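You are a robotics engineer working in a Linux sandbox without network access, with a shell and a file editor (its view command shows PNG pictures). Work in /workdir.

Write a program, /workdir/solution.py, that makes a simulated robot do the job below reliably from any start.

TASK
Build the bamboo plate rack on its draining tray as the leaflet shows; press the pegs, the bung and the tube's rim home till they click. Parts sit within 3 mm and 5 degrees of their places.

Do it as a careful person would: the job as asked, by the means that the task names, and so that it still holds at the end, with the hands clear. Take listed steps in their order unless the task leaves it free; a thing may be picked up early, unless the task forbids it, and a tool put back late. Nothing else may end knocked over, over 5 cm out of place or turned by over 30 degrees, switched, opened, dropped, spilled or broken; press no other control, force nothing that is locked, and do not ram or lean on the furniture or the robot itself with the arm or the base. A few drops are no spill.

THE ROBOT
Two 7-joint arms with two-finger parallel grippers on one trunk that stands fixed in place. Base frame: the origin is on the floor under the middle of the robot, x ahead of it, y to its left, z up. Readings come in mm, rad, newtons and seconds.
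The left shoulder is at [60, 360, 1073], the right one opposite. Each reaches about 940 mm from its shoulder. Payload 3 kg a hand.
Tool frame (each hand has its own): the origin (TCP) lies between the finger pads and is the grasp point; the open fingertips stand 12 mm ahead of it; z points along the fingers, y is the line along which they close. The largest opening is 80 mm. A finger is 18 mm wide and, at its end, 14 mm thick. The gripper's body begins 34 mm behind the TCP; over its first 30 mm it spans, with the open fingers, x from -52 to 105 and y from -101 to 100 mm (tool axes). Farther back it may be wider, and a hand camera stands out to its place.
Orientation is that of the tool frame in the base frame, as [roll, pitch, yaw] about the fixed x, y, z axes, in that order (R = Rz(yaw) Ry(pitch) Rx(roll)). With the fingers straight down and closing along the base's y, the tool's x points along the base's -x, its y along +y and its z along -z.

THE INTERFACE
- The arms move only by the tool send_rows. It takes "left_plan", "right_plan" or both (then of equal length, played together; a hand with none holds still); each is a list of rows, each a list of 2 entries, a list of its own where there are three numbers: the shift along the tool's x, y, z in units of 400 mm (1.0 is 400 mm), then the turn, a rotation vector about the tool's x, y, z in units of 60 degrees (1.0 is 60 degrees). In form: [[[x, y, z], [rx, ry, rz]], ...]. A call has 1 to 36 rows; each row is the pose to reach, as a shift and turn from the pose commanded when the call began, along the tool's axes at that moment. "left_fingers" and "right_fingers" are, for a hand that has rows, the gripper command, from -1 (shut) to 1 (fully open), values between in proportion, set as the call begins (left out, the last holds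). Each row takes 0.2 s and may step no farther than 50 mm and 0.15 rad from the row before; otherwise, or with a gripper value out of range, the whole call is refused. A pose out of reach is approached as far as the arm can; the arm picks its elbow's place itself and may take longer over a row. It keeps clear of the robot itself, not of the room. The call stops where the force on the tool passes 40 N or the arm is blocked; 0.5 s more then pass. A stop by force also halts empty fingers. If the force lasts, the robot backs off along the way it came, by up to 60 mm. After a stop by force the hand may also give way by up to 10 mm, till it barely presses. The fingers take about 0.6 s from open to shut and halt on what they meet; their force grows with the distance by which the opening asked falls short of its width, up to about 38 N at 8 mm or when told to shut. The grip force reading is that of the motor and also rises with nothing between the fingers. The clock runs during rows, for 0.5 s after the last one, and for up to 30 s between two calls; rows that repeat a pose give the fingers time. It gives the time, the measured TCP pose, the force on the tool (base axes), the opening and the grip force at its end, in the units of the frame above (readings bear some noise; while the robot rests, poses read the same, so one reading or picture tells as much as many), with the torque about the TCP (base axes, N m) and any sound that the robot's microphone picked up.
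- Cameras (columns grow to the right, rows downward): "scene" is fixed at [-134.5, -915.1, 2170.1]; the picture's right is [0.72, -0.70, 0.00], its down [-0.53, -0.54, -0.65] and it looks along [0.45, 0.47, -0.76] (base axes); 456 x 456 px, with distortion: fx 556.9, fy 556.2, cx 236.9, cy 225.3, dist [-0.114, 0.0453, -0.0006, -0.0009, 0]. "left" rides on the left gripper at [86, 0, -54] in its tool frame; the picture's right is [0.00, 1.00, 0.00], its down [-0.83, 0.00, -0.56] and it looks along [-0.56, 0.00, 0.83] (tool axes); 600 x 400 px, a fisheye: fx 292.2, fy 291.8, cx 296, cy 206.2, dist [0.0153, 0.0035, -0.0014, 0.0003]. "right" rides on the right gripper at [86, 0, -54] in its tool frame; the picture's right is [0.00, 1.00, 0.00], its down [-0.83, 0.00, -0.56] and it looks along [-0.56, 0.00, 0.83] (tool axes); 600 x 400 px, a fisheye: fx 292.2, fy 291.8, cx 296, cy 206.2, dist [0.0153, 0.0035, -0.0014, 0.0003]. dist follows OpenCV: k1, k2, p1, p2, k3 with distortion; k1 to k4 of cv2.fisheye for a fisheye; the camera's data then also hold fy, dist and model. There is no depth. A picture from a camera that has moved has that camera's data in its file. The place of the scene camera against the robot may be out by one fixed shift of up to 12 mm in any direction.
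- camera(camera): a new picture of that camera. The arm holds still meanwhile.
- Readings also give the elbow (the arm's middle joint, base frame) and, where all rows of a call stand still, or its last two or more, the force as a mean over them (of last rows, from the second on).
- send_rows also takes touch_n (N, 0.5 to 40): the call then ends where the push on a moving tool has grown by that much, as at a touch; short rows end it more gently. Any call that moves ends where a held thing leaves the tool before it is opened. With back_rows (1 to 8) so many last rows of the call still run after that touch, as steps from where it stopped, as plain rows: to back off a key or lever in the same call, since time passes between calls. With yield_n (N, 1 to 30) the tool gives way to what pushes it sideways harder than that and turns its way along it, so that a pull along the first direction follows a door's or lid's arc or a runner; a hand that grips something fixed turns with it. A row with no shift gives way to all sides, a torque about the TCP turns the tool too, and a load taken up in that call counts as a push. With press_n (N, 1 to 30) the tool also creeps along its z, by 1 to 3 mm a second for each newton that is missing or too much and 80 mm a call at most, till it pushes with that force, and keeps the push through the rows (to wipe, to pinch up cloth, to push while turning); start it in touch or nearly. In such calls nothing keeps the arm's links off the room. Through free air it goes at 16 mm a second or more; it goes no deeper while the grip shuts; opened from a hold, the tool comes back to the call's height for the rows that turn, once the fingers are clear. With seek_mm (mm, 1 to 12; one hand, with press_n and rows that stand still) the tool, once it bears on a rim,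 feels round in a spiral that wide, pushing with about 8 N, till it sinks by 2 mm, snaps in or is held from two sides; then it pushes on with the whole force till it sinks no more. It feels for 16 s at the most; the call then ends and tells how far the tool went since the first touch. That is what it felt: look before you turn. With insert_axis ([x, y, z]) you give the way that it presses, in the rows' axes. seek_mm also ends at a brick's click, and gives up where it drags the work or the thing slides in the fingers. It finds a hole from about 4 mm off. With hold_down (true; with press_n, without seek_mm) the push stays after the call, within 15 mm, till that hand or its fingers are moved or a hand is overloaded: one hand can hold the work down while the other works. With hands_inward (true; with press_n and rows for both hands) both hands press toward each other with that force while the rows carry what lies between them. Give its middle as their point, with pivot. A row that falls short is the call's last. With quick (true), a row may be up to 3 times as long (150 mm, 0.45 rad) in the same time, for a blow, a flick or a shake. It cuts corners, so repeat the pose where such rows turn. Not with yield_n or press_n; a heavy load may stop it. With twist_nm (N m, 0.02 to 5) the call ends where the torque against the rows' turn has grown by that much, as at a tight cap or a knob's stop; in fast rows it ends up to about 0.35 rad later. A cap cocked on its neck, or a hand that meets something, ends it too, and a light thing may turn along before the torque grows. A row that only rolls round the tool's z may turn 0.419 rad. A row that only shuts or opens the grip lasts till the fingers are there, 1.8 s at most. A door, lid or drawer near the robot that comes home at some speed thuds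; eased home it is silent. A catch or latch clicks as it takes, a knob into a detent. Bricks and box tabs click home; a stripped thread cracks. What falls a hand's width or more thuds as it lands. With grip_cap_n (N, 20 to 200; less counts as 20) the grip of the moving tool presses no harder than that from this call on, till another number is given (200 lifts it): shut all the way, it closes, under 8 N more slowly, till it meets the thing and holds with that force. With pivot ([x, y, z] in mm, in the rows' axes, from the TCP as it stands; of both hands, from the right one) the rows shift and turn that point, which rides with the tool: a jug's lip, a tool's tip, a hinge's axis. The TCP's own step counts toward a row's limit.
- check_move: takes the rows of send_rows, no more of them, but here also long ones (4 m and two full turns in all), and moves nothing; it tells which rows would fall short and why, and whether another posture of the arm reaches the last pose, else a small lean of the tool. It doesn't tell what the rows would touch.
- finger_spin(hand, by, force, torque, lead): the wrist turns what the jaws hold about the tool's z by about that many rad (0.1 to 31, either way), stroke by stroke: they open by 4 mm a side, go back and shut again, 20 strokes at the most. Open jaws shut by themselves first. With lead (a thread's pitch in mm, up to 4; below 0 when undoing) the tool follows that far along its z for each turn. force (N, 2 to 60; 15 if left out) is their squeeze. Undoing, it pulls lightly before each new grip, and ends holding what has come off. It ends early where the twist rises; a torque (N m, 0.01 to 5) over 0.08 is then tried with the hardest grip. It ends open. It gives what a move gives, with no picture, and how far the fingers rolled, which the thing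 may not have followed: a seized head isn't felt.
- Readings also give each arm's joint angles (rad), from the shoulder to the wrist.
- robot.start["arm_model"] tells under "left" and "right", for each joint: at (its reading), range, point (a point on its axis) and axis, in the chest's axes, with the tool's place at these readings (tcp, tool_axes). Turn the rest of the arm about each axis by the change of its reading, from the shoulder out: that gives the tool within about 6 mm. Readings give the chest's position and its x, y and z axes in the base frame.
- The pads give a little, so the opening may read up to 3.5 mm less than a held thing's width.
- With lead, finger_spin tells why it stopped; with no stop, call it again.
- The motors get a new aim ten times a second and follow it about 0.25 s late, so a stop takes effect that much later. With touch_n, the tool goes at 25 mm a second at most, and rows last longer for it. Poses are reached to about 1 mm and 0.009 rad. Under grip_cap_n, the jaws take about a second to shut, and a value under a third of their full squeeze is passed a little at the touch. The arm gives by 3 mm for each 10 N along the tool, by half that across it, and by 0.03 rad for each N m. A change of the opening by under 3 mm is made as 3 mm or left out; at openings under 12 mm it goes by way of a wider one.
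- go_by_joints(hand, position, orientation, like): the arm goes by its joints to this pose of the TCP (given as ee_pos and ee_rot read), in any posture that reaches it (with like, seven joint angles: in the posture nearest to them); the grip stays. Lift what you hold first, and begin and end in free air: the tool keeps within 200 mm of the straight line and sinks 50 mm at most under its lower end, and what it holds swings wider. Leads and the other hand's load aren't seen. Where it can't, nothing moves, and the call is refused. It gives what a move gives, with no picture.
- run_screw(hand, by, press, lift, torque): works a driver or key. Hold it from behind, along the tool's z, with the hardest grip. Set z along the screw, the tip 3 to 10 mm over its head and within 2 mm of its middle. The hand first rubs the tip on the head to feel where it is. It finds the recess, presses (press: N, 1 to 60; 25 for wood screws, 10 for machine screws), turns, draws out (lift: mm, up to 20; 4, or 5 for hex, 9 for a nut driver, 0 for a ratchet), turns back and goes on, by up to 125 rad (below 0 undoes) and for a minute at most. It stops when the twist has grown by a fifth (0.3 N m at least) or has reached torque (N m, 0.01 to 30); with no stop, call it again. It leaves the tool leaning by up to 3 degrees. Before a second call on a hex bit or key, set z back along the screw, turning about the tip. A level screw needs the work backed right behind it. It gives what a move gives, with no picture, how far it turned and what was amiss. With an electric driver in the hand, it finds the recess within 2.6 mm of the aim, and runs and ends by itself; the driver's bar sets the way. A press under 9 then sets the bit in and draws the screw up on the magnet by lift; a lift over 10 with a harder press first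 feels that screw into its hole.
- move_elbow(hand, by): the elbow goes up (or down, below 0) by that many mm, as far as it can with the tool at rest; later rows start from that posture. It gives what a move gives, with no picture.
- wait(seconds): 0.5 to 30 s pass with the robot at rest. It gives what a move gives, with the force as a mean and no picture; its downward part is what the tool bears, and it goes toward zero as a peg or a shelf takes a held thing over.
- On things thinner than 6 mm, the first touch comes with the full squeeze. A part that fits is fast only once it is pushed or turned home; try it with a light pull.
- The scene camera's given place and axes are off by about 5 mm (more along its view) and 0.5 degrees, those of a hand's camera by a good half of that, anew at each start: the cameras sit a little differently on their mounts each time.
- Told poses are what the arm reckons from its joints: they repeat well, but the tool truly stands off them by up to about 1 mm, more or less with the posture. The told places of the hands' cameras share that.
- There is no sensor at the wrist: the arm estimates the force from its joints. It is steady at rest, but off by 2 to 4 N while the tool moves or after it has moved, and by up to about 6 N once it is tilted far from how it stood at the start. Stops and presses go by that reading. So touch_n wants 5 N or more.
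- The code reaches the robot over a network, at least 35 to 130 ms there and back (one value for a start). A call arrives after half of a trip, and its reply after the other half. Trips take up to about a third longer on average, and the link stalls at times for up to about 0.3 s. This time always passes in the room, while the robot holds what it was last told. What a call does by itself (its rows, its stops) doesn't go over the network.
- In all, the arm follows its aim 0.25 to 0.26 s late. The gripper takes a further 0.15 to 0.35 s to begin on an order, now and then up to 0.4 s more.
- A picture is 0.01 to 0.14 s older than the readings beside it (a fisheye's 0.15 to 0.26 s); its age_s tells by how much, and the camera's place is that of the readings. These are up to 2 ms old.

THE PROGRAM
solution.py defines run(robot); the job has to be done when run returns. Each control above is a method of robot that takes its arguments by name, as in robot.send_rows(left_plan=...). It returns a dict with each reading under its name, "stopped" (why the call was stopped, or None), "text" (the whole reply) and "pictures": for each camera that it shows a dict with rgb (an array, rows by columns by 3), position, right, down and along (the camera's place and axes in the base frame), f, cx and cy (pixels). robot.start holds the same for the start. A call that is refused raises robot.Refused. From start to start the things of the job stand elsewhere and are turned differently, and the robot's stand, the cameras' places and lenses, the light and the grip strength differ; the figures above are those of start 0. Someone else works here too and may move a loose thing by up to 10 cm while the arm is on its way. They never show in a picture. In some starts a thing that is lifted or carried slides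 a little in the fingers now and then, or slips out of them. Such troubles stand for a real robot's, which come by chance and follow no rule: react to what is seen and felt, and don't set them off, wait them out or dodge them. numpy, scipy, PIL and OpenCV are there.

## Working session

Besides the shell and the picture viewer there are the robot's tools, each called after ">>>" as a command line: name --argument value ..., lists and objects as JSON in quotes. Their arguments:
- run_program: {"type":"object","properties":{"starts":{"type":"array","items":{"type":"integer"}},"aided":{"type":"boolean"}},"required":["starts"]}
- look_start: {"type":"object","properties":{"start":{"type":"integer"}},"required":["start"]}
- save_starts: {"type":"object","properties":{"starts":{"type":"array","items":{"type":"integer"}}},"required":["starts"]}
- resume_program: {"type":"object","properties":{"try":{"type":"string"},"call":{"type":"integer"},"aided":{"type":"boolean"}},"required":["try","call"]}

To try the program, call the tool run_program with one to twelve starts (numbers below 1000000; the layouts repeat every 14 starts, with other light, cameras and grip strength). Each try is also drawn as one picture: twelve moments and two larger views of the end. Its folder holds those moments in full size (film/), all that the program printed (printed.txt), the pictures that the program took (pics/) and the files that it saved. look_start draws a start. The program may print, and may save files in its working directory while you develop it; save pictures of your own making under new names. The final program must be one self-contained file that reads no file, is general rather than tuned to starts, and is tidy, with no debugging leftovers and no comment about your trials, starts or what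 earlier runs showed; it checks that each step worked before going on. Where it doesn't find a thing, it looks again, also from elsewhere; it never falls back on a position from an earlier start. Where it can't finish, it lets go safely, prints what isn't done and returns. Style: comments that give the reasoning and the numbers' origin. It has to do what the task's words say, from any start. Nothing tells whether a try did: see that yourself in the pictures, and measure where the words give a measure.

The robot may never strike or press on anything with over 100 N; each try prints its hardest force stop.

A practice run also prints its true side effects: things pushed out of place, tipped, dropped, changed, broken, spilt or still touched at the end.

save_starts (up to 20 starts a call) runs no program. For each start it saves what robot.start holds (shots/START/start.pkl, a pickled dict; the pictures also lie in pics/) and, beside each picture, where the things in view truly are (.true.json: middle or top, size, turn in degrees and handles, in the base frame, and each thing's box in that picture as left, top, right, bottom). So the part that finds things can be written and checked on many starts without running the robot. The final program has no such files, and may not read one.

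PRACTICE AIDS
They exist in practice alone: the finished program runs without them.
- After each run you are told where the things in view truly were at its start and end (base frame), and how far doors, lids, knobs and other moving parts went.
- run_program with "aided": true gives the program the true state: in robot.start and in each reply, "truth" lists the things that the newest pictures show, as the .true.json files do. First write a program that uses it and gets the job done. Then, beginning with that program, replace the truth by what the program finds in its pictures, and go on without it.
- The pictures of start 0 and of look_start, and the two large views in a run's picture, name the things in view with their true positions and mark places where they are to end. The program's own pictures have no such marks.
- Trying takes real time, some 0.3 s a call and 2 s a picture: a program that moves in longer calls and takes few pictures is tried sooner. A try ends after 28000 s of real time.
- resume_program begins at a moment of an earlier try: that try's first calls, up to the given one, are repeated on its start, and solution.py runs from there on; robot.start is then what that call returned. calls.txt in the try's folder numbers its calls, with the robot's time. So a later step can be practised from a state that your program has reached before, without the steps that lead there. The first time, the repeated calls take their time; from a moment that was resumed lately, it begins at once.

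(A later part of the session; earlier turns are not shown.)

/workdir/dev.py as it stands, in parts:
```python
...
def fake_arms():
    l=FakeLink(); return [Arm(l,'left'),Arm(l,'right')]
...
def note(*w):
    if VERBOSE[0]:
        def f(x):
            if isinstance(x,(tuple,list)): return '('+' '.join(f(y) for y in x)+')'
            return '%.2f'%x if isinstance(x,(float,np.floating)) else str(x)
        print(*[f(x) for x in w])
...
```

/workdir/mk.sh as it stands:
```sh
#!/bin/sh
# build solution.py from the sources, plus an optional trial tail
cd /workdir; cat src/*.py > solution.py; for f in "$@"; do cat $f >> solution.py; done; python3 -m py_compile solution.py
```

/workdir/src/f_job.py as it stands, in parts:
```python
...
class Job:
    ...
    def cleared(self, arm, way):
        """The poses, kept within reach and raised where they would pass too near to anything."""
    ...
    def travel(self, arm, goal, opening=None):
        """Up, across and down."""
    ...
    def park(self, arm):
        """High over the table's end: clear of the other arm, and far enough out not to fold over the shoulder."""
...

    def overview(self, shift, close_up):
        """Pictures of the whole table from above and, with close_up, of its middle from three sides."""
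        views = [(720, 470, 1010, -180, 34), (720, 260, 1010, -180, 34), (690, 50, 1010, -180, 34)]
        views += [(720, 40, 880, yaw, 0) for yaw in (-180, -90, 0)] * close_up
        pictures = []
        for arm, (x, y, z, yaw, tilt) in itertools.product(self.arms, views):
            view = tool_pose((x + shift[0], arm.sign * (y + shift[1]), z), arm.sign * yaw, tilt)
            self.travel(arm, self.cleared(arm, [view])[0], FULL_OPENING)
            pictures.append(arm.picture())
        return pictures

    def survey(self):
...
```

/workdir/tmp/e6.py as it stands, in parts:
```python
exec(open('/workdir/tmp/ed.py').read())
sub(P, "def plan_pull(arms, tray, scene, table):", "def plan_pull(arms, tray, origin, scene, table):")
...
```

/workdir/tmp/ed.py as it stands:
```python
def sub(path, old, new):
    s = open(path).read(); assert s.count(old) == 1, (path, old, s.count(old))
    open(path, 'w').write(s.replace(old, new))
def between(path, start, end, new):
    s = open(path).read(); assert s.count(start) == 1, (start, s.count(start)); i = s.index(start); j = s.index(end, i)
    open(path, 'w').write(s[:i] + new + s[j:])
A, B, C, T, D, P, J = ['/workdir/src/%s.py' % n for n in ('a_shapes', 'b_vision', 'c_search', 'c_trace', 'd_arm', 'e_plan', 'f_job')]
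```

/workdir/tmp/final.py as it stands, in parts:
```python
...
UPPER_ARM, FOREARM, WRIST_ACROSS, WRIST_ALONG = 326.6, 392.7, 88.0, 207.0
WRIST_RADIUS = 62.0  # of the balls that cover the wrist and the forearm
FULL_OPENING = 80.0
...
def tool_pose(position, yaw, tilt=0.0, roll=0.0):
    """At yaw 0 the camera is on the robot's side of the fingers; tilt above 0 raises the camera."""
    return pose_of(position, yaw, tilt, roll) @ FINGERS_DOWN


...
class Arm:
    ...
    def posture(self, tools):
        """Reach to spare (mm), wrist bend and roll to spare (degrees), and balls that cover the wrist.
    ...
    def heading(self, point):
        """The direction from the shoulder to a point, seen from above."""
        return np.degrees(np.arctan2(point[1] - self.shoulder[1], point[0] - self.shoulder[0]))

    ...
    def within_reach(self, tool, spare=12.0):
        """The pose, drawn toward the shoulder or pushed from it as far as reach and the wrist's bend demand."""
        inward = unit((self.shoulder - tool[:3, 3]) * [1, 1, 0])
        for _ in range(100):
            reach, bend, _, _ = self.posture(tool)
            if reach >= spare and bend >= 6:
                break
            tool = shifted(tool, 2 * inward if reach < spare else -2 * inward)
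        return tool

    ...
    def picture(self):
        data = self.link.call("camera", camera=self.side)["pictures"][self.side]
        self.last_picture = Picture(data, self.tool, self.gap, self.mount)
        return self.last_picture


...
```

```bash
cd /workdir && rm -rf old/src11 && cp -r src old/src11 && cat > tmp/e1.py <<'E'
exec(open('tmp/ed.py').read())
sub(D,'''WRIST_RADIUS = 62.0''','''LEAST_SPAN = 290.0  # from the shoulder to the wrist; the elbow meets its end at 200, and swings aside before that
WRIST_RADIUS = 62.0''')
sub(D,'''as far as reach and the wrist's bend demand."""''','''as far as reach, elbow and wrist demand."""''')
sub(D,'''            if reach >= spare and bend >= 6:''','''            if spare <= reach <= UPPER_ARM + FOREARM - LEAST_SPAN and bend >= 6:''')
sub(J,'''    def overview(self, shift, close_up):''','''    def view_from(self, arm, view):
        """A picture from this pose, or from as near to it as the arm gets."""
        if arm.fell_short:
            self.park(arm)
        with contextlib.suppress(Trouble):
            self.travel(arm, self.cleared(arm, [view])[0], FULL_OPENING)
        return arm.picture()

    def overview(self, shift, close_up):''')
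sub(J,'''        pictures = []
        for arm, (x, y, z, yaw, tilt) in itertools.product(self.arms, views):
            view = tool_pose((x + shift[0], arm.sign * (y + shift[1]), z), arm.sign * yaw, tilt)
            self.travel(arm, self.cleared(arm, [view])[0], FULL_OPENING)
            pictures.append(arm.picture())
        return pictures
''','''        return [self.view_from(arm, tool_pose((x + shift[0], arm.sign * (y + shift[1]), z), arm.sign * yaw, tilt))
                for arm, (x, y, z, yaw, tilt) in itertools.product(self.arms, views)]
''')
sub(J,'''            self.travel(arm, self.cleared(arm, [view])[0], FULL_OPENING)
            pictures.append(arm.picture())
            note("round"''','''            pictures.append(self.view_from(arm, view))
            note("round"''')
E
python3 tmp/e1.py && ./mk.sh tmp/log.py && cat > tmp/t_b.py <<'E'
from dev import *
arms=fake_arms()
a=arms[0]
for c in [(580,240),(520,360),(520,590),(530,0)]:
  for dx,dy in ((10, 0), (-70, 120), (-160, 0), (-70, -120)):
    spot=(c[0]+dx,c[1]+dy,910)
    v=a.within_reach(tool_pose(spot,a.heading(spot)+180,34))
    r=a.posture(v)
    print(spot,v[:3,3].round(),'span',round(UPPER_ARM+FOREARM-r[0]),'bend',round(r[1]),'roll',round(r[2]))
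E
./py tmp/t_b.py; cat tmp/resume.py; cat tmp/x_c.py
```

```text
(590, 240, 910) [590. 240. 910.] span 357 bend 19 roll 29
(510, 360, 910) [536. 360. 910.] span 290 bend 14 roll 29
(420, 240, 910) [513. 209. 910.] span 292 bend 14 roll 29
(510, 120, 910) [510. 120. 910.] span 324 bend 17 roll 29
(530, 360, 910) [536. 360. 910.] span 290 bend 14 roll 29
(450, 480, 910) [515. 500. 910.] span 290 bend 14 roll 29
(360, 360, 910) [536. 360. 910.] span 290 bend 14 roll 29
(450, 240, 910) [515. 220. 910.] span 290 bend 14 roll 29
(530, 590, 910) [530. 590. 910.] span 337 bend 18 roll 29
(450, 710, 910) [450. 710. 910.] span 338 bend 18 roll 29
(360, 590, 910) [438. 650. 910.] span 290 bend 14 roll 29
(450, 470, 910) [519. 490. 910.] span 291 bend 14 roll 29
(540, 0, 910) [540.   0. 910.] span 413 bend 24 roll 29
(460, 120, 910) [469. 115. 910.] span 291 bend 14 roll 29
(370, 0, 910) [371.  -2. 910.] span 291 bend 14 roll 29
(460, -120, 910) [ 460. -120.  910.] span 438 bend 26 roll 29


def restore(robot, folder, number):
    """development only: the job's state as it was at a logged picture"""
    start = pickle.load(open("/workdir/shots/0/start.pkl", "rb"))
    robot.start.setdefault("arm_model", start["arm_model"])
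    job = Job(robot)
    shots = [s for s in pickle.load(open(f"/workdir/runs/{folder}/shots.pkl", "rb")) if s["number"] <= number]
    arms = {arm.side: arm for arm in job.arms}
    last = shots[-1]
    job.scene = [Thing(k, pose) for k, pose, _ in last["scene"]]
    for t, (k, pose, par) in zip(job.scene, last["scene"]):
        if par is not None: t.attach(arms[par] if isinstance(par, str) else job.scene[par])
    job.tray = job.scene[0]; job.tray_origin = job.tray.middle
    if "mounts" in last:
        for arm in job.arms: arm.mount.local = last["mounts"][arm.side]
        job.columns = {job.scene[i]: c for i, c in last["columns"].items()}; job.table = last["table"]; job.working = arms.get(last["working"])
    else:
        arm = min(job.arms, key=lambda a: np.linalg.norm(a.tool - last["tool"])); arm.mount.local = last["mount"]; job.working = arm
        job.table = np.float32([[520, -600], [1000, -600], [1000, 600], [520, 600]])[:, None]
    _count[0] = number
    return job

def _run(robot):
    job=restore(robot,"043_start54",600)
    tube,=job.loose("tube")
    job.fallen.add(tube)
    job.set_up_tube()
    job.withdraw()
    print("done",job.fitted)
```

>>> run_program --starts '[76,81,82,83,84,85,86,87,88,89,90]'

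```text
start 76: the program ran to its end; ended at 1128 s after 480 calls; force stops 0; side effects: none; picture: runs/048_start76/film.png
truly, at the start (base frame, mm): draining tray middle [717.0, 95.0, 751.0], turned 15.0 degrees; rack foot middle [692.0, 317.0, 752.0], turned -13.0 degrees; rack rail middle [704.0, 440.0, 751.0], turned -4.0 degrees; rack foot middle [891.0, 282.0, 752.0], turned 21.0 degrees; rack rail middle [790.0, 563.0, 751.0], turned 30.0 degrees; drain sieve middle [742.0, -355.0, 744.0], turned 59.0 degrees; chopstick tube middle [579.0, -156.0, 792.0], turned 121.0 degrees; rack peg middle [681.0, -88.0, 784.0], turned -92.0 degrees; rack peg middle [725.0, -89.0, 784.0], turned -92.0 degrees; rack peg middle [769.0, -90.0, 784.0], turned -92.0 degrees; rack peg middle [813.0, -92.0, 784.0], turned -92.0 degrees; rack peg middle [857.0, -93.0, 784.0], turned -92.0 degrees; rack peg middle [680.0, -132.0, 784.0], turned -92.0 degrees; rack peg middle [724.0, -133.0, 784.0], turned -92.0 degrees; rack peg middle [768.0, -134.0, 784.0], turned -92.0 degrees; rack peg middle [812.0, -136.0, 784.0], turned -92.0 degrees
truly, at the end (base frame, mm): draining tray middle [717.0, 96.0, 751.0], turned 14.0 degrees; rack foot middle [587.0, 62.0, 756.0], turned -76.0 degrees; rack rail middle [690.0, 49.0, 765.0], turned 14.0 degrees; rack foot middle [773.0, 110.0, 756.0], turned -76.0 degrees; rack rail middle [671.0, 123.0, 765.0], turned 15.0 degrees; chopstick tube middle [827.0, 160.0, 805.0], turned 120.0 degrees; rack peg middle [655.0, 40.0, 804.0], turned -90.0 degrees; rack peg middle [690.0, 49.0, 804.0], turned -89.0 degrees; rack peg middle [706.0, 132.0, 804.0], turned -74.0 degrees; rack peg middle [759.0, 67.0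, 804.0], turned -90.0 degrees; rack peg middle [620.0, 31.0, 804.0], turned -46.0 degrees; rack peg middle [672.0, 124.0, 804.0], turned -91.0 degrees; rack peg middle [725.0, 58.0, 804.0], turned -91.0 degrees; rack peg middle [741.0, 141.0, 804.0], turned -75.0 degrees; tube rim middle [827.0, 160.0, 856.0], turned 14.0 degrees; drain bung middle [848.0, 76.0, 755.0], turned 42.0 degrees
The rack is built.

start 81: the program ran to its end; ended at 961 s after 413 calls; force stops 1, the hardest at 40 N; side effects: none; picture: runs/048_start81/film.png
truly, at the start (base frame, mm): draining tray middle [766.0, -76.0, 751.0], turned 174.0 degrees; rack foot middle [650.0, 157.0, 752.0], turned 53.0 degrees; rack rail middle [841.0, 336.0, 751.0], turned -177.0 degrees; rack foot middle [809.0, 220.0, 752.0], turned -33.0 degrees; rack rail middle [674.0, 420.0, 751.0], turned 15.0 degrees; drain sieve middle [684.0, -437.0, 744.0], turned 36.0 degrees; chopstick tube middle [771.0, -439.0, 792.0], turned -71.0 degrees; rack peg middle [610.0, -285.0, 784.0], turned -74.0 degrees; rack peg middle [652.0, -273.0, 784.0], turned -74.0 degrees; rack peg middle [694.0, -261.0, 784.0], turned -74.0 degrees; rack peg middle [737.0, -249.0, 784.0], turned -74.0 degrees; rack peg middle [779.0, -237.0, 784.0], turned -74.0 degrees; rack peg middle [622.0, -328.0, 784.0], turned -74.0 degrees; rack peg middle [664.0, -316.0, 784.0], turned -74.0 degrees; rack peg middle [706.0, -303.0, 784.0], turned -74.0 degrees; rack peg middle [749.0, -291.0, 784.0], turned -74.0 degrees
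truly, at the end (base frame, mm): draining tray middle [727.0, -99.0, 751.0], turned 175.0 degrees; rack foot middle [860.0, -112.0, 756.0], turned 85.0 degrees; rack rail middle [767.0, -65.0, 765.0], turned 174.0 degrees; rack foot middle [668.0, -94.0, 756.0], turned -96.0 degrees; rack rail middle [760.0, -141.0, 765.0], turned 175.0 degrees; drain sieve middle [602.0, -121.0, 748.0], turned 45.0 degrees; chopstick tube middle [602.0, -121.0, 805.0], turned -77.0 degrees; rack peg middle [832.0, -148.0, 804.0], turned -81.0 degrees; rack peg middle [803.0, -69.0, 804.0], turned -80.0 degrees; rack peg middle [767.0, -65.0, 804.0], turned -80.0 degrees; rack peg middle [732.0, -62.0, 804.0], turned -81.0 degrees; rack peg middle [696.0, -59.0, 804.0], turned -96.0 degrees; rack peg middle [839.0, -72.0, 804.0], turned -50.0 degrees; rack peg middle [796.0, -144.0, 804.0], turned -80.0 degrees; rack peg middle [760.0, -141.0, 804.0], turned -81.0 degrees; rack peg middle [724.0, -137.0, 804.0], turned -80.0 degrees
The rack is built.

start 82: the program ran to its end; ended at 1207 s after 517 calls; force stops 0; side effects: none; picture: runs/048_start82/film.png
truly, at the start (base frame, mm): draining tray middle [764.0, 93.0, 751.0], turned -8.0 degrees; rack foot middle [636.0, 330.0, 752.0], turned -16.0 degrees; rack rail middle [816.0, 408.0, 751.0], turned -177.0 degrees; rack foot middle [876.0, 313.0, 752.0], turned 165.0 degrees; rack rail middle [797.0, 484.0, 751.0], turned 15.0 degrees; drain sieve middle [921.0, -418.0, 744.0], turned -144.0 degrees; chopstick tube middle [957.0, -329.0, 792.0], turned 111.0 degrees; rack peg middle [670.0, -199.0, 784.0], turned -92.0 degrees; rack peg middle [714.0, -201.0, 784.0], turned -92.0 degrees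; rack peg middle [758.0, -203.0, 784.0], turned -92.0 degrees; rack peg middle [802.0, -204.0, 784.0], turned -92.0 degrees; rack peg middle [845.0, -206.0, 784.0], turned -92.0 degrees; rack peg middle [668.0, -243.0, 784.0], turned -92.0 degrees; rack peg middle [712.0, -245.0, 784.0], turned -92.0 degrees; rack peg middle [756.0, -247.0, 784.0], turned -92.0 degrees; rack peg middle [800.0, -248.0, 784.0], turned -92.0 degrees
truly, at the end (base frame, mm): draining tray middle [737.0, 101.0, 751.0], turned -9.0 degrees; rack foot middle [604.0, 122.0, 756.0], turned -99.0 degrees; rack rail middle [704.0, 145.0, 765.0], turned 171.0 degrees; rack foot middle [794.0, 93.0, 756.0], turned 81.0 degrees; rack rail middle [693.0, 69.0, 765.0], turned -9.0 degrees; drain sieve middle [863.0, 116.0, 748.0], turned -147.0 degrees; chopstick tube middle [863.0, 115.0, 805.0], turned 104.0 degrees; rack peg middle [776.0, 134.0, 804.0], turned -69.0 degrees; rack peg middle [740.0, 139.0, 804.0], turned -39.0 degrees; rack peg middle [704.0, 145.0, 804.0], turned -69.0 degrees; rack peg middle [669.0, 150.0, 804.0], turned -84.0 degrees; rack peg middle [633.0, 155.0, 804.0], turned -99.0 degrees; rack peg middle [622.0, 80.0, 804.0], turned -83.0 degrees; rack peg middle [658.0, 75.0, 804.0], turned -99.0 degrees; rack peg middle [693.0, 70.0, 804.0], turned -111.0 degrees; rack peg middle [728.0, 64.0, 804.0], turned -69.0 degrees
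The rack is built.

start 83: the program ran to its end; ended at 1235 s after 564 calls; force stops 0; side effects: none; picture: runs/048_start83/film.png
truly, at the start (base frame, mm): draining tray middle [747.0, -4.0, 751.0], turned -88.0 degrees; rack foot middle [750.0, 208.0, 752.0], turned 10.0 degrees; rack rail middle [821.0, 347.0, 751.0], turned -5.0 degrees; rack foot middle [875.0, 280.0, 752.0], turned 7.0 degrees; rack rail middle [674.0, 502.0, 751.0], turned 146.0 degrees; drain sieve middle [586.0, -444.0, 744.0], turned -50.0 degrees; chopstick tube middle [769.0, -429.0, 792.0], turned -165.0 degrees; rack peg middle [685.0, -287.0, 784.0], turned -76.0 degrees; rack peg middle [728.0, -276.0, 784.0], turned -76.0 degrees; rack peg middle [771.0, -266.0, 784.0], turned -76.0 degrees; rack peg middle [813.0, -255.0, 784.0], turned -76.0 degrees; rack peg middle [856.0, -245.0, 784.0], turned -76.0 degrees; rack peg middle [696.0, -330.0, 784.0], turned -76.0 degrees; rack peg middle [738.0, -319.0, 784.0], turned -76.0 degrees; rack peg middle [781.0, -309.0, 784.0], turned -76.0 degrees; rack peg middle [824.0, -298.0, 784.0], turned -76.0 degrees
truly, at the end (base frame, mm): draining tray middle [744.0, -1.0, 751.0], turned -89.0 degrees; rack foot middle [741.0, 132.0, 756.0], turned 1.0 degrees; rack rail middle [705.0, 35.0, 765.0], turned -88.0 degrees; rack foot middle [746.0, -60.0, 756.0], turned 2.0 degrees; rack rail middle [781.0, 37.0, 765.0], turned 92.0 degrees; drain sieve middle [782.0, -122.0, 748.0], turned -94.0 degrees; chopstick tube middle [781.0, -123.0, 805.0], turned -147.0 degrees; rack peg middle [783.0, -35.0, 804.0], turned 2.0 degrees; rack peg middle [782.0, 1.0, 804.0], turned -30.0 degrees; rack peg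 middle [781.0, 37.0, 804.0], turned -44.0 degrees; rack peg middle [780.0, 73.0, 804.0], turned -42.0 degrees; rack peg middle [779.0, 109.0, 804.0], turned -39.0 degrees; rack peg middle [703.0, 107.0, 804.0], turned -74.0 degrees; rack peg middle [704.0, 71.0, 804.0], turned -73.0 degrees; rack peg middle [705.0, 35.0, 804.0], turned -73.0 degrees; rack peg middle [706.0, -1.0, 804.0], turned -58.0 degrees
The rack is built.

start 84: the program ran to its end; ended at 1016 s after 454 calls; force stops 0; side effects: none; picture: runs/048_start84/film.png
truly, at the start (base frame, mm): draining tray middle [781.0, -101.0, 751.0], turned -109.0 degrees; rack foot middle [652.0, 159.0, 752.0], turned -179.0 degrees; rack rail middle [743.0, 415.0, 751.0], turned 12.0 degrees; rack foot middle [771.0, 211.0, 752.0], turned 169.0 degrees; rack rail middle [684.0, 320.0, 751.0], turned -165.0 degrees; drain sieve middle [923.0, -425.0, 744.0], turned 175.0 degrees; chopstick tube middle [851.0, -526.0, 792.0], turned 49.0 degrees; rack peg middle [651.0, -349.0, 784.0], turned -82.0 degrees; rack peg middle [694.0, -343.0, 784.0], turned -82.0 degrees; rack peg middle [738.0, -336.0, 784.0], turned -82.0 degrees; rack peg middle [781.0, -330.0, 784.0], turned -82.0 degrees; rack peg middle [825.0, -323.0, 784.0], turned -82.0 degrees; rack peg middle [657.0, -393.0, 784.0], turned -82.0 degrees; rack peg middle [701.0, -386.0, 784.0], turned -82.0 degrees; rack peg middle [744.0, -380.0, 784.0], turned -82.0 degrees; rack peg middle [788.0, -373.0, 784.0], turned -82.0 degrees
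truly, at the end (base frame, mm): draining tray middle [782.0, -100.0, 751.0], turned -108.0 degrees; rack foot middle [825.0, 28.0, 756.0], turned 162.0 degrees; rack rail middle [758.0, -51.0, 765.0], turned -108.0 degrees; rack foot middle [764.0, -154.0, 756.0], turned 162.0 degrees; rack rail middle [830.0, -75.0, 765.0], turned -108.0 degrees; drain sieve middle [777.0, -227.0, 748.0], turned -38.0 degrees; chopstick tube middle [777.0, -226.0, 805.0], turned 44.0 degrees; rack peg middle [853.0, -7.0, 804.0], turned -4.0 degrees; rack peg middle [841.0, -41.0, 804.0], turned -48.0 degrees; rack peg middle [830.0, -75.0, 804.0], turned -63.0 degrees; rack peg middle [747.0, -85.0, 804.0], turned -78.0 degrees; rack peg middle [735.0, -119.0, 804.0], turned -79.0 degrees; rack peg middle [780.0, 18.0, 804.0], turned -78.0 degrees; rack peg middle [769.0, -16.0, 804.0], turned -79.0 degrees; rack peg middle [758.0, -51.0, 804.0], turned -78.0 degrees; rack peg middle [819.0, -109.0, 804.0], turned -79.0 degrees
The rack is built.

start 85: the program ran to its end; ended at 949 s after 419 calls; force stops 0; side effects: none; picture: runs/048_start85/film.png
truly, at the start (base frame, mm): draining tray middle [749.0, -100.0, 751.0], turned -88.0 degrees; rack foot middle [597.0, 28.0, 752.0], turned -105.0 degrees; rack rail middle [793.0, 184.0, 751.0], turned -8.0 degrees; rack foot middle [735.0, 126.0, 752.0], turned 2.0 degrees; rack rail middle [888.0, 377.0, 751.0], turned -147.0 degrees; drain sieve middle [562.0, -290.0, 744.0], turned -8.0 degrees; chopstick tube middle [705.0, -525.0, 792.0], turned -17.0 degrees; rack peg middle [684.0, -311.0, 784.0], turned -95.0 degrees; rack peg middle [728.0, -315.0, 784.0], turned -95.0 degrees; rack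 peg middle [772.0, -318.0, 784.0], turned -95.0 degrees; rack peg middle [816.0, -322.0, 784.0], turned -95.0 degrees; rack peg middle [860.0, -326.0, 784.0], turned -95.0 degrees; rack peg middle [681.0, -355.0, 784.0], turned -95.0 degrees; rack peg middle [725.0, -359.0, 784.0], turned -95.0 degrees; rack peg middle [769.0, -362.0, 784.0], turned -95.0 degrees; rack peg middle [812.0, -366.0, 784.0], turned -95.0 degrees
truly, at the end (base frame, mm): draining tray middle [750.0, -97.0, 751.0], turned -88.0 degrees; rack foot middle [751.0, -156.0, 756.0], turned -178.0 degrees; rack rail middle [786.0, -58.0, 765.0], turned -88.0 degrees; rack foot middle [744.0, 36.0, 756.0], turned 2.0 degrees; rack rail middle [709.0, -62.0, 765.0], turned 92.0 degrees; drain sieve middle [789.0, -218.0, 748.0], turned -3.0 degrees; chopstick tube middle [789.0, -217.0, 805.0], turned -22.0 degrees; rack peg middle [783.0, 14.0, 805.0], turned -73.0 degrees; rack peg middle [784.0, -22.0, 804.0], turned -103.0 degrees; rack peg middle [709.0, -62.0, 804.0], turned -88.0 degrees; rack peg middle [708.0, -26.0, 804.0], turned -103.0 degrees; rack peg middle [789.0, -130.0, 804.0], turned 62.0 degrees; rack peg middle [712.0, -134.0, 804.0], turned -86.0 degrees; rack peg middle [711.0, -98.0, 804.0], turned -88.0 degrees; rack peg middle [786.0, -58.0, 804.0], turned -103.0 degrees; rack peg middle [787.0, -94.0, 804.0], turned -102.0 degrees
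The rack is built.

start 86: the program ran to its end; ended at 1092 s after 483 calls; force stops 0; side effects: none; picture: runs/048_start86/film.png
truly, at the start (base frame, mm): draining tray middle [762.0, -68.0, 751.0], turned -91.0 degrees; rack foot middle [601.0, 42.0, 752.0], turned -105.0 degrees; rack rail middle [754.0, 314.0, 751.0], turned 0.0 degrees; rack foot middle [833.0, 207.0, 752.0], turned 55.0 degrees; rack rail middle [731.0, 464.0, 751.0], turned -19.0 degrees; drain sieve middle [580.0, -150.0, 744.0], turned 30.0 degrees; chopstick tube middle [629.0, -369.0, 792.0], turned -37.0 degrees; rack peg middle [740.0, -285.0, 784.0], turned -91.0 degrees; rack peg middle [784.0, -285.0, 784.0], turned -91.0 degrees; rack peg middle [828.0, -286.0, 784.0], turned -91.0 degrees; rack peg middle [872.0, -287.0, 784.0], turned -91.0 degrees; rack peg middle [916.0, -287.0, 784.0], turned -91.0 degrees; rack peg middle [739.0, -328.0, 784.0], turned -91.0 degrees; rack peg middle [783.0, -329.0, 784.0], turned -91.0 degrees; rack peg middle [827.0, -330.0, 784.0], turned -91.0 degrees; rack peg middle [871.0, -331.0, 784.0], turned -91.0 degrees
truly, at the end (base frame, mm): draining tray middle [763.0, -67.0, 751.0], turned -92.0 degrees; rack foot middle [767.0, 66.0, 756.0], turned 179.0 degrees; rack rail middle [726.0, -29.0, 765.0], turned -92.0 degrees; rack foot middle [762.0, -126.0, 756.0], turned -1.0 degrees; rack rail middle [802.0, -31.0, 765.0], turned -92.0 degrees; drain sieve middle [794.0, -190.0, 748.0], turned 33.0 degrees; chopstick tube middle [794.0, -191.0, 805.0], turned -29.0 degrees; rack peg middle [804.0, 41.0, 804.0], turned -2.0 degrees; rack peg middle [803.0, 5.0, 804.0], turned -32.0 degrees; rack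 peg middle [802.0, -31.0, 804.0], turned -47.0 degrees; rack peg middle [801.0, -67.0, 804.0], turned -122.0 degrees; rack peg middle [800.0, -103.0, 804.0], turned 43.0 degrees; rack peg middle [728.0, 43.0, 804.0], turned -90.0 degrees; rack peg middle [727.0, 8.0, 804.0], turned -76.0 degrees; rack peg middle [726.0, -28.0, 804.0], turned -76.0 degrees; rack peg middle [725.0, -65.0, 804.0], turned 44.0 degrees
The rack is built.

start 87: the program ran to its end; ended at 1017 s after 436 calls; force stops 0; side effects: none; picture: runs/048_start87/film.png
truly, at the start (base frame, mm): draining tray middle [761.0, -61.0, 751.0], turned -87.0 degrees; rack foot middle [853.0, 146.0, 752.0], turned -173.0 degrees; rack rail middle [821.0, 428.0, 751.0], turned 162.0 degrees; rack foot middle [707.0, 293.0, 752.0], turned 1.0 degrees; rack rail middle [921.0, 244.0, 751.0], turned 11.0 degrees; drain sieve middle [638.0, -488.0, 744.0], turned 161.0 degrees; chopstick tube middle [882.0, -451.0, 792.0], turned -58.0 degrees; rack peg middle [649.0, -273.0, 784.0], turned -106.0 degrees; rack peg middle [691.0, -286.0, 784.0], turned -106.0 degrees; rack peg middle [734.0, -298.0, 784.0], turned -106.0 degrees; rack peg middle [776.0, -311.0, 784.0], turned -106.0 degrees; rack peg middle [818.0, -323.0, 784.0], turned -106.0 degrees; rack peg middle [637.0, -316.0, 784.0], turned -106.0 degrees; rack peg middle [679.0, -328.0, 784.0], turned -106.0 degrees; rack peg middle [721.0, -341.0, 784.0], turned -106.0 degrees; rack peg middle [763.0, -353.0, 784.0], turned -106.0 degrees
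truly, at the end (base frame, mm): draining tray middle [760.0, -62.0, 751.0], turned -88.0 degrees; rack foot middle [762.0, -120.0, 756.0], turned -177.0 degrees; rack rail middle [795.0, -23.0, 765.0], turned 93.0 degrees; rack foot middle [753.0, 72.0, 756.0], turned 2.0 degrees; rack rail middle [719.0, -26.0, 765.0], turned -87.0 degrees; drain sieve middle [800.0, -182.0, 748.0], turned 165.0 degrees; chopstick tube middle [799.0, -182.0, 805.0], turned -56.0 degrees; rack peg middle [798.0, -95.0, 804.0], turned -42.0 degrees; rack peg middle [797.0, -59.0, 804.0], turned -103.0 degrees; rack peg middle [719.0, -26.0, 804.0], turned -103.0 degrees; rack peg middle [721.0, -62.0, 804.0], turned -103.0 degrees; rack peg middle [723.0, -98.0, 804.0], turned -103.0 degrees; rack peg middle [716.0, 46.0, 804.0], turned -102.0 degrees; rack peg middle [718.0, 10.0, 804.0], turned -102.0 degrees; rack peg middle [795.0, -23.0, 804.0], turned 168.0 degrees; rack peg middle [794.0, 13.0, 804.0], turned 153.0 degrees
The rack is built.

start 88: the program ran to its end; ended at 1079 s after 476 calls; force stops 0; side effects: none; picture: runs/048_start88/film.png
truly, at the start (base frame, mm): draining tray middle [763.0, -51.0, 751.0], turned -179.0 degrees; rack foot middle [832.0, 93.0, 752.0], turned -3.0 degrees; rack rail middle [760.0, 245.0, 751.0], turned 0.0 degrees; rack foot middle [609.0, 151.0, 752.0], turned 151.0 degrees; rack rail middle [711.0, 373.0, 751.0], turned 135.0 degrees; drain sieve middle [583.0, -537.0, 744.0], turned -25.0 degrees; chopstick tube middle [892.0, -231.0, 792.0], turned -20.0 degrees; rack peg middle [717.0, -385.0, 784.0], turned -68.0 degrees; rack peg middle [758.0, -368.0, 784.0], turned -68.0 degrees; rack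 peg middle [799.0, -352.0, 784.0], turned -68.0 degrees; rack peg middle [839.0, -335.0, 784.0], turned -68.0 degrees; rack peg middle [880.0, -318.0, 784.0], turned -68.0 degrees; rack peg middle [734.0, -426.0, 784.0], turned -68.0 degrees; rack peg middle [775.0, -409.0, 784.0], turned -68.0 degrees; rack peg middle [816.0, -392.0, 784.0], turned -68.0 degrees; rack peg middle [856.0, -376.0, 784.0], turned -68.0 degrees
truly, at the end (base frame, mm): draining tray middle [719.0, -62.0, 751.0], turned -179.0 degrees; rack foot middle [661.0, -63.0, 756.0], turned 92.0 degrees; rack rail middle [755.0, -23.0, 765.0], turned 1.0 degrees; rack foot middle [853.0, -59.0, 756.0], turned 91.0 degrees; rack rail middle [758.0, -99.0, 765.0], turned 1.0 degrees; chopstick tube middle [596.0, -99.0, 805.0], turned -19.0 degrees; rack peg middle [686.0, -100.0, 804.0], turned -74.0 degrees; rack peg middle [720.0, -24.0, 804.0], turned -73.0 degrees; rack peg middle [756.0, -23.0, 804.0], turned -73.0 degrees; rack peg middle [794.0, -98.0, 804.0], turned -104.0 degrees; rack peg middle [828.0, -21.0, 804.0], turned -104.0 degrees; rack peg middle [683.0, -25.0, 804.0], turned -58.0 degrees; rack peg middle [722.0, -99.0, 804.0], turned -73.0 degrees; rack peg middle [758.0, -98.0, 804.0], turned -74.0 degrees; rack peg middle [791.0, -22.0, 804.0], turned -28.0 degrees; rack peg middle [830.0, -97.0, 804.0], turned -59.0 degrees
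The rack is built.

start 89: the program ran to its end; ended at 970 s after 434 calls; force stops 0; side effects: none; picture: runs/048_start89/film.png
truly, at the start (base frame, mm): draining tray middle [701.0, 44.0, 751.0], turned -97.0 degrees; rack foot middle [713.0, 278.0, 752.0], turned 1.0 degrees; rack rail middle [898.0, 141.0, 751.0], turned 104.0 degrees; rack foot middle [829.0, 367.0, 752.0], turned 19.0 degrees; rack rail middle [671.0, 472.0, 751.0], turned 68.0 degrees; drain sieve middle [564.0, -224.0, 744.0], turned 99.0 degrees; chopstick tube middle [744.0, -371.0, 792.0], turned 99.0 degrees; rack peg middle [664.0, -192.0, 784.0], turned -96.0 degrees; rack peg middle [707.0, -196.0, 784.0], turned -96.0 degrees; rack peg middle [751.0, -201.0, 784.0], turned -96.0 degrees; rack peg middle [795.0, -205.0, 784.0], turned -96.0 degrees; rack peg middle [839.0, -210.0, 784.0], turned -96.0 degrees; rack peg middle [659.0, -236.0, 784.0], turned -96.0 degrees; rack peg middle [703.0, -240.0, 784.0], turned -96.0 degrees; rack peg middle [747.0, -245.0, 784.0], turned -96.0 degrees; rack peg middle [791.0, -249.0, 784.0], turned -96.0 degrees
truly, at the end (base frame, mm): draining tray middle [703.0, 44.0, 751.0], turned -97.0 degrees; rack foot middle [719.0, 177.0, 756.0], turned -7.0 degrees; rack rail middle [669.0, 86.0, 765.0], turned -97.0 degrees; rack foot middle [695.0, -14.0, 756.0], turned -7.0 degrees; rack rail middle [745.0, 77.0, 765.0], turned 83.0 degrees; chopstick tube middle [722.0, -81.0, 805.0], turned 92.0 degrees; rack peg middle [736.0, 5.0, 804.0], turned -69.0 degrees; rack peg middle [741.0, 42.0, 804.0], turned -98.0 degrees; rack peg middle [745.0, 77.0, 804.0], turned -52.0 degrees; rack peg middle [750.0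, 113.0, 805.0], turned -52.0 degrees; rack peg middle [754.0, 148.0, 804.0], turned -67.0 degrees; rack peg middle [678.0, 157.0, 804.0], turned -97.0 degrees; rack peg middle [673.0, 122.0, 804.0], turned -112.0 degrees; rack peg middle [669.0, 86.0, 804.0], turned -82.0 degrees; rack peg middle [665.0, 50.0, 804.0], turned -82.0 degrees; rack peg middle [660.0, 14.0, 804.0], turned -97.0 degrees
The rack is built.

start 90: the program ran to its end; ended at 1116 s after 480 calls; force stops 0; side effects: none; picture: runs/048_start90/film.png
truly, at the start (base frame, mm): draining tray middle [717.0, 95.0, 751.0], turned 15.0 degrees; rack foot middle [692.0, 317.0, 752.0], turned -13.0 degrees; rack rail middle [704.0, 440.0, 751.0], turned -4.0 degrees; rack foot middle [891.0, 282.0, 752.0], turned 21.0 degrees; rack rail middle [790.0, 563.0, 751.0], turned 30.0 degrees; drain sieve middle [742.0, -355.0, 744.0], turned 59.0 degrees; chopstick tube middle [579.0, -156.0, 792.0], turned 121.0 degrees; rack peg middle [681.0, -88.0, 784.0], turned -92.0 degrees; rack peg middle [725.0, -89.0, 784.0], turned -92.0 degrees; rack peg middle [769.0, -90.0, 784.0], turned -92.0 degrees; rack peg middle [813.0, -92.0, 784.0], turned -92.0 degrees; rack peg middle [857.0, -93.0, 784.0], turned -92.0 degrees; rack peg middle [680.0, -132.0, 784.0], turned -92.0 degrees; rack peg middle [724.0, -133.0, 784.0], turned -92.0 degrees; rack peg middle [768.0, -134.0, 784.0], turned -92.0 degrees; rack peg middle [812.0, -136.0, 784.0], turned -92.0 degrees
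truly, at the end (base frame, mm): draining tray middle [717.0, 94.0, 751.0], turned 14.0 degrees; rack foot middle [587.0, 61.0, 756.0], turned -75.0 degrees; rack rail middle [689.0, 48.0, 765.0], turned 15.0 degrees; rack foot middle [773.0, 109.0, 756.0], turned -75.0 degrees; rack rail middle [670.0, 121.0, 765.0], turned 15.0 degrees; chopstick tube middle [826.0, 157.0, 805.0], turned 120.0 degrees; rack peg middle [654.0, 39.0, 804.0], turned -90.0 degrees; rack peg middle [689.0, 48.0, 804.0], turned -90.0 degrees; rack peg middle [705.0, 131.0, 804.0], turned -75.0 degrees; rack peg middle [758.0, 66.0, 804.0], turned -91.0 degrees; rack peg middle [619.0, 30.0, 804.0], turned -45.0 degrees; rack peg middle [635.0, 113.0, 804.0], turned -90.0 degrees; rack peg middle [670.0, 122.0, 804.0], turned -91.0 degrees; rack peg middle [724.0, 57.0, 804.0], turned -91.0 degrees; rack peg middle [740.0, 140.0, 804.0], turned -75.0 degrees; tube rim middle [826.0, 157.0, 856.0], turned -163.0 degrees
The rack is built.
```

```bash
cd /workdir && ./st 048 | sed -E 's/ poke-?[01]\.[0-9]+//g; s/ \([0-9. ]+\)//g' | cut -c1-1300; grep -h "passed its limit" runs/048*/log.txt | cut -c1-220
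```

```text
048_start76 buR>rest down-1.07 | buL 2.7 !24 | foL 0.4 | foL 0.6 | raL 0.6 | raL 0.4 | peL 11.8 -0.0 | pe*2 | peR 11.9 10.4 ~0.52 !15 | peR 12.1 10.0 ~0.29 !15 | pe*1 | peL 12.0 0.0 | pe*3 | peR 12.1 10.6 ~1.00 !15 | peR 17.2 11.7 6.7 !15 | siR>rest down-0.55 | siL -0.8 | tuL 0.2 | riR>rest down0.44 | riL 1.5 !24
048_start81 pull left [-40.7 -23.5   0. ] [-40.   -93.5   19.98] | buR 8.0 7.7 9.3 8.4 2.9 !24 | foR 3.7 0.1 poke6.61 ~1.01 | foL 0.5 | raL 0.5 | raL 0.3 | pe*1 | peR 11.7 10.9 ~5.19 !15 | pe*8 | siR -0.4 | tuR 0.3 | riR 1.9 !24
048_start82 pull left [-30.91   8.28   0.  ] [-90.  -93.5  17. ] | buL 3.1 !24 | foL <foot is not where it was> {[587.9 373.65 752. ] [0. 0. 1.] pic72} | foL 0.7 | foL 6.4 1.0 poke6.54 ~0.84 | raL 0.4 | raL 5.4 0.4 | peL 12.0 10.7 ~5.12 !15 | peR 12.1 10.9 ~4.91 !15 | peR 11.7 5.0 !24 | pe*2 | peR 11.9 -0.1 | peL 11.9 11.8 11.7 5.2 !15 | peR 20.4 11.9 5.3 !15 | peR 12.0 10.7 ~5.19 !15 | peR <peg slip> {[ 745.83 -204.29 793.67] [-0. 0.02 1. ] pic371} | pe*1 | peR 12.2 11.3 11.0 ~4.68 !15 | siR>rest down-0.47 | siL 0.8 | tuR>rest down-0.99 | tuL 0.2 | riR>rest down0.76 | riL 1.7 !24
048_start83 buR 7.2 7.3 7.4 7.6 2.1 !24 | foL 0.7 | foL 0.8 | raL 0.4 | raL 0.6 | peR 12.8 -0.4 | peL 11.7 10.4 ~0.89 !15 | pe*8 | peR 11.6 10.8 ~4.69 !15 | siR 2.4 2.9 2.0 2.2 2.4 2.1 2.0 2.1 2.0 2.1 2.2 3.1 1.9 2.0 2.1 1.9 2.2 2.1 2.3 1.8 2.4 2.1 2.1 4.6 2.0 2.1 2.1 1.8 1.8 3.1 2.3 2.0 2.2 2.0 3.9 2.5 1.8 4.0 2.2 2.0 <sieve does not go in> down-0.09 {[ 620.76 -478.22 744.5 ] [-0. 0. 1.] pic490} | siR 1.2 | tuR <tube slip> {[ 768.17 -431.79 792.5 ] [ 0. -0. 1.] pic529} | tuR 0.9 | riR 2.2 !24
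048_start84 buR 7.9 7.1 7.6 8.2 2.3 !24 | foL 3.0 3.6 3.3 4.8 6.0 2.6 -0.5 | foL 0.8 | raL>rest down-0.72 | raR 0.2 | raL 0.4 | pe*6 | peR 12.0 12.1 11.5 11.9 11.7 11.9 12.0 11.8 4.8 !15 | pe*1 | peR 12.1 10.6 ~5.11 !15 | pe*1 | siR 3.5 3.5 3.6 3.8 1.6 | tuR 0.7 | riR 1.6 !24
048_start85 buR <bung is not where it was> {[ 599.25 -583.97 750. ] [-0. -0. 1.] pic42} | buR 7.6 2.8 !24 | foL 0.1 | foR 0.7 | raL 0.3 | raL 0.5 | pe*1 | peR 12.0 5.2 !24 | pe*2 | peR 12.3 10.8 ~4.73 !15 | peR 12.0 -0.1 | peR 12.0 10.8 ~1.80 !15 | pe*4 | siR 0.7 | tuR 0.6 | riR 1.8 !24
048_start86 buR 3.1 !24 | foL 6.5 6.8 6.4 6.6 6.5 6.6 6.5 6.4 6.4 6.4 6.5 6.5 6.5 6.4 6.4 6.7 6.5 6.6 6.4 6.4 4.9 6.0 6.2 6.4 6.2 6.0 6.0 6.4 6.1 6.1 2.8 6.2 5.8 5.8 5.8 0.1 | foL 3.7 6.1 6.2 6.5 3.8 0.5 | raL 0.1 | raL 0.3 | pe*9 | peR 11.9 10.8 ~0.59 !15 | siR 1.9 1.7 | tuR 0.6 | riR 2.0 !24
048_start87 buR 8.3 7.7 7.7 8.2 3.0 !24 | foL 0.4 | foL 0.6 | raL 0.3 | raL 1.0 | peR 11.8 0.0 | pe*2 | peR 11.9 11.0 ~1.80 !15 | pe*7 | siR <sieve is not where it was> {[ 644.89 -567.58 744.5 ] [-0. -0. 1.] pic378} | siR -0.2 | tuR 1.0 | riR 1.6 !24
048_start88 pull left [-45.4  -12.16   0.  ] [-40.   -93.5   19.35] | buR 3.0 !24 | foR 0.4 | foL 4.2 3.7 3.8 3.7 3.7 3.8 4.3 3.9 4.1 4.2 4.5 3.9 4.3 3.4 1.0 | raL 0.7 | raL 0.4 | peR 11.8 -0.1 | pe*5 | peR 11.7 -0.0 | pe*2 | peR 11.9 10.6 ~0.50 !15 | pe*2 | siR -0.2 | tuR 0.6 | riR 1.9 !24
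048_start89 buL 7.6 2.4 !24 | foL 0.5 | foL 0.2 | raL 0.7 | raL 0.3 | peL 11.8 -0.1 | peL 16.4 11.9 5.5 !15 | peR 12.2 10.7 ~4.70 !15 | pe*2 | peR 12.2 10.7 ~5.08 !24 | peR 12.1 10.7 ~5.00 !15 | peR 15.9 12.1 5.2 !15 | pe*1 | peR 12.0 6.4 !24 | pe*1 | siR 0.8 | tuR 0.6 | riR>rest down-0.02 | riR 1.8 !24
048_start90 buR>rest down-0.25 | buL 2.4 !24 | foL 0.5 | foL 1.4 | raL 0.8 | raL <rail is not where it was> {[693.55 384.46 751.01] [-0. -0. 1.] pic145} | raL 0.4 | peL 12.1 -0.4 | pe*5 | peL 11.8 0.1 | pe*4 | peR 11.8 11.0 ~4.90 !15 | siR>rest down-0.46 | siL -0.4 | tuL 0.5 | riR>rest down0.19 | riL 1.7 !24
   #91 t231.4 send r n4 {'seek_mm': 4, 'press_n': 8} p[863.5 -53.4 783.5] F[0.6 0.3 1.3] q3=0.04 gap5.3 the right went: [-1.6, -3.8, -5.7] | stops so far: 1, the hardest at 40 N | stopped in row 4 (right hand): the force
```

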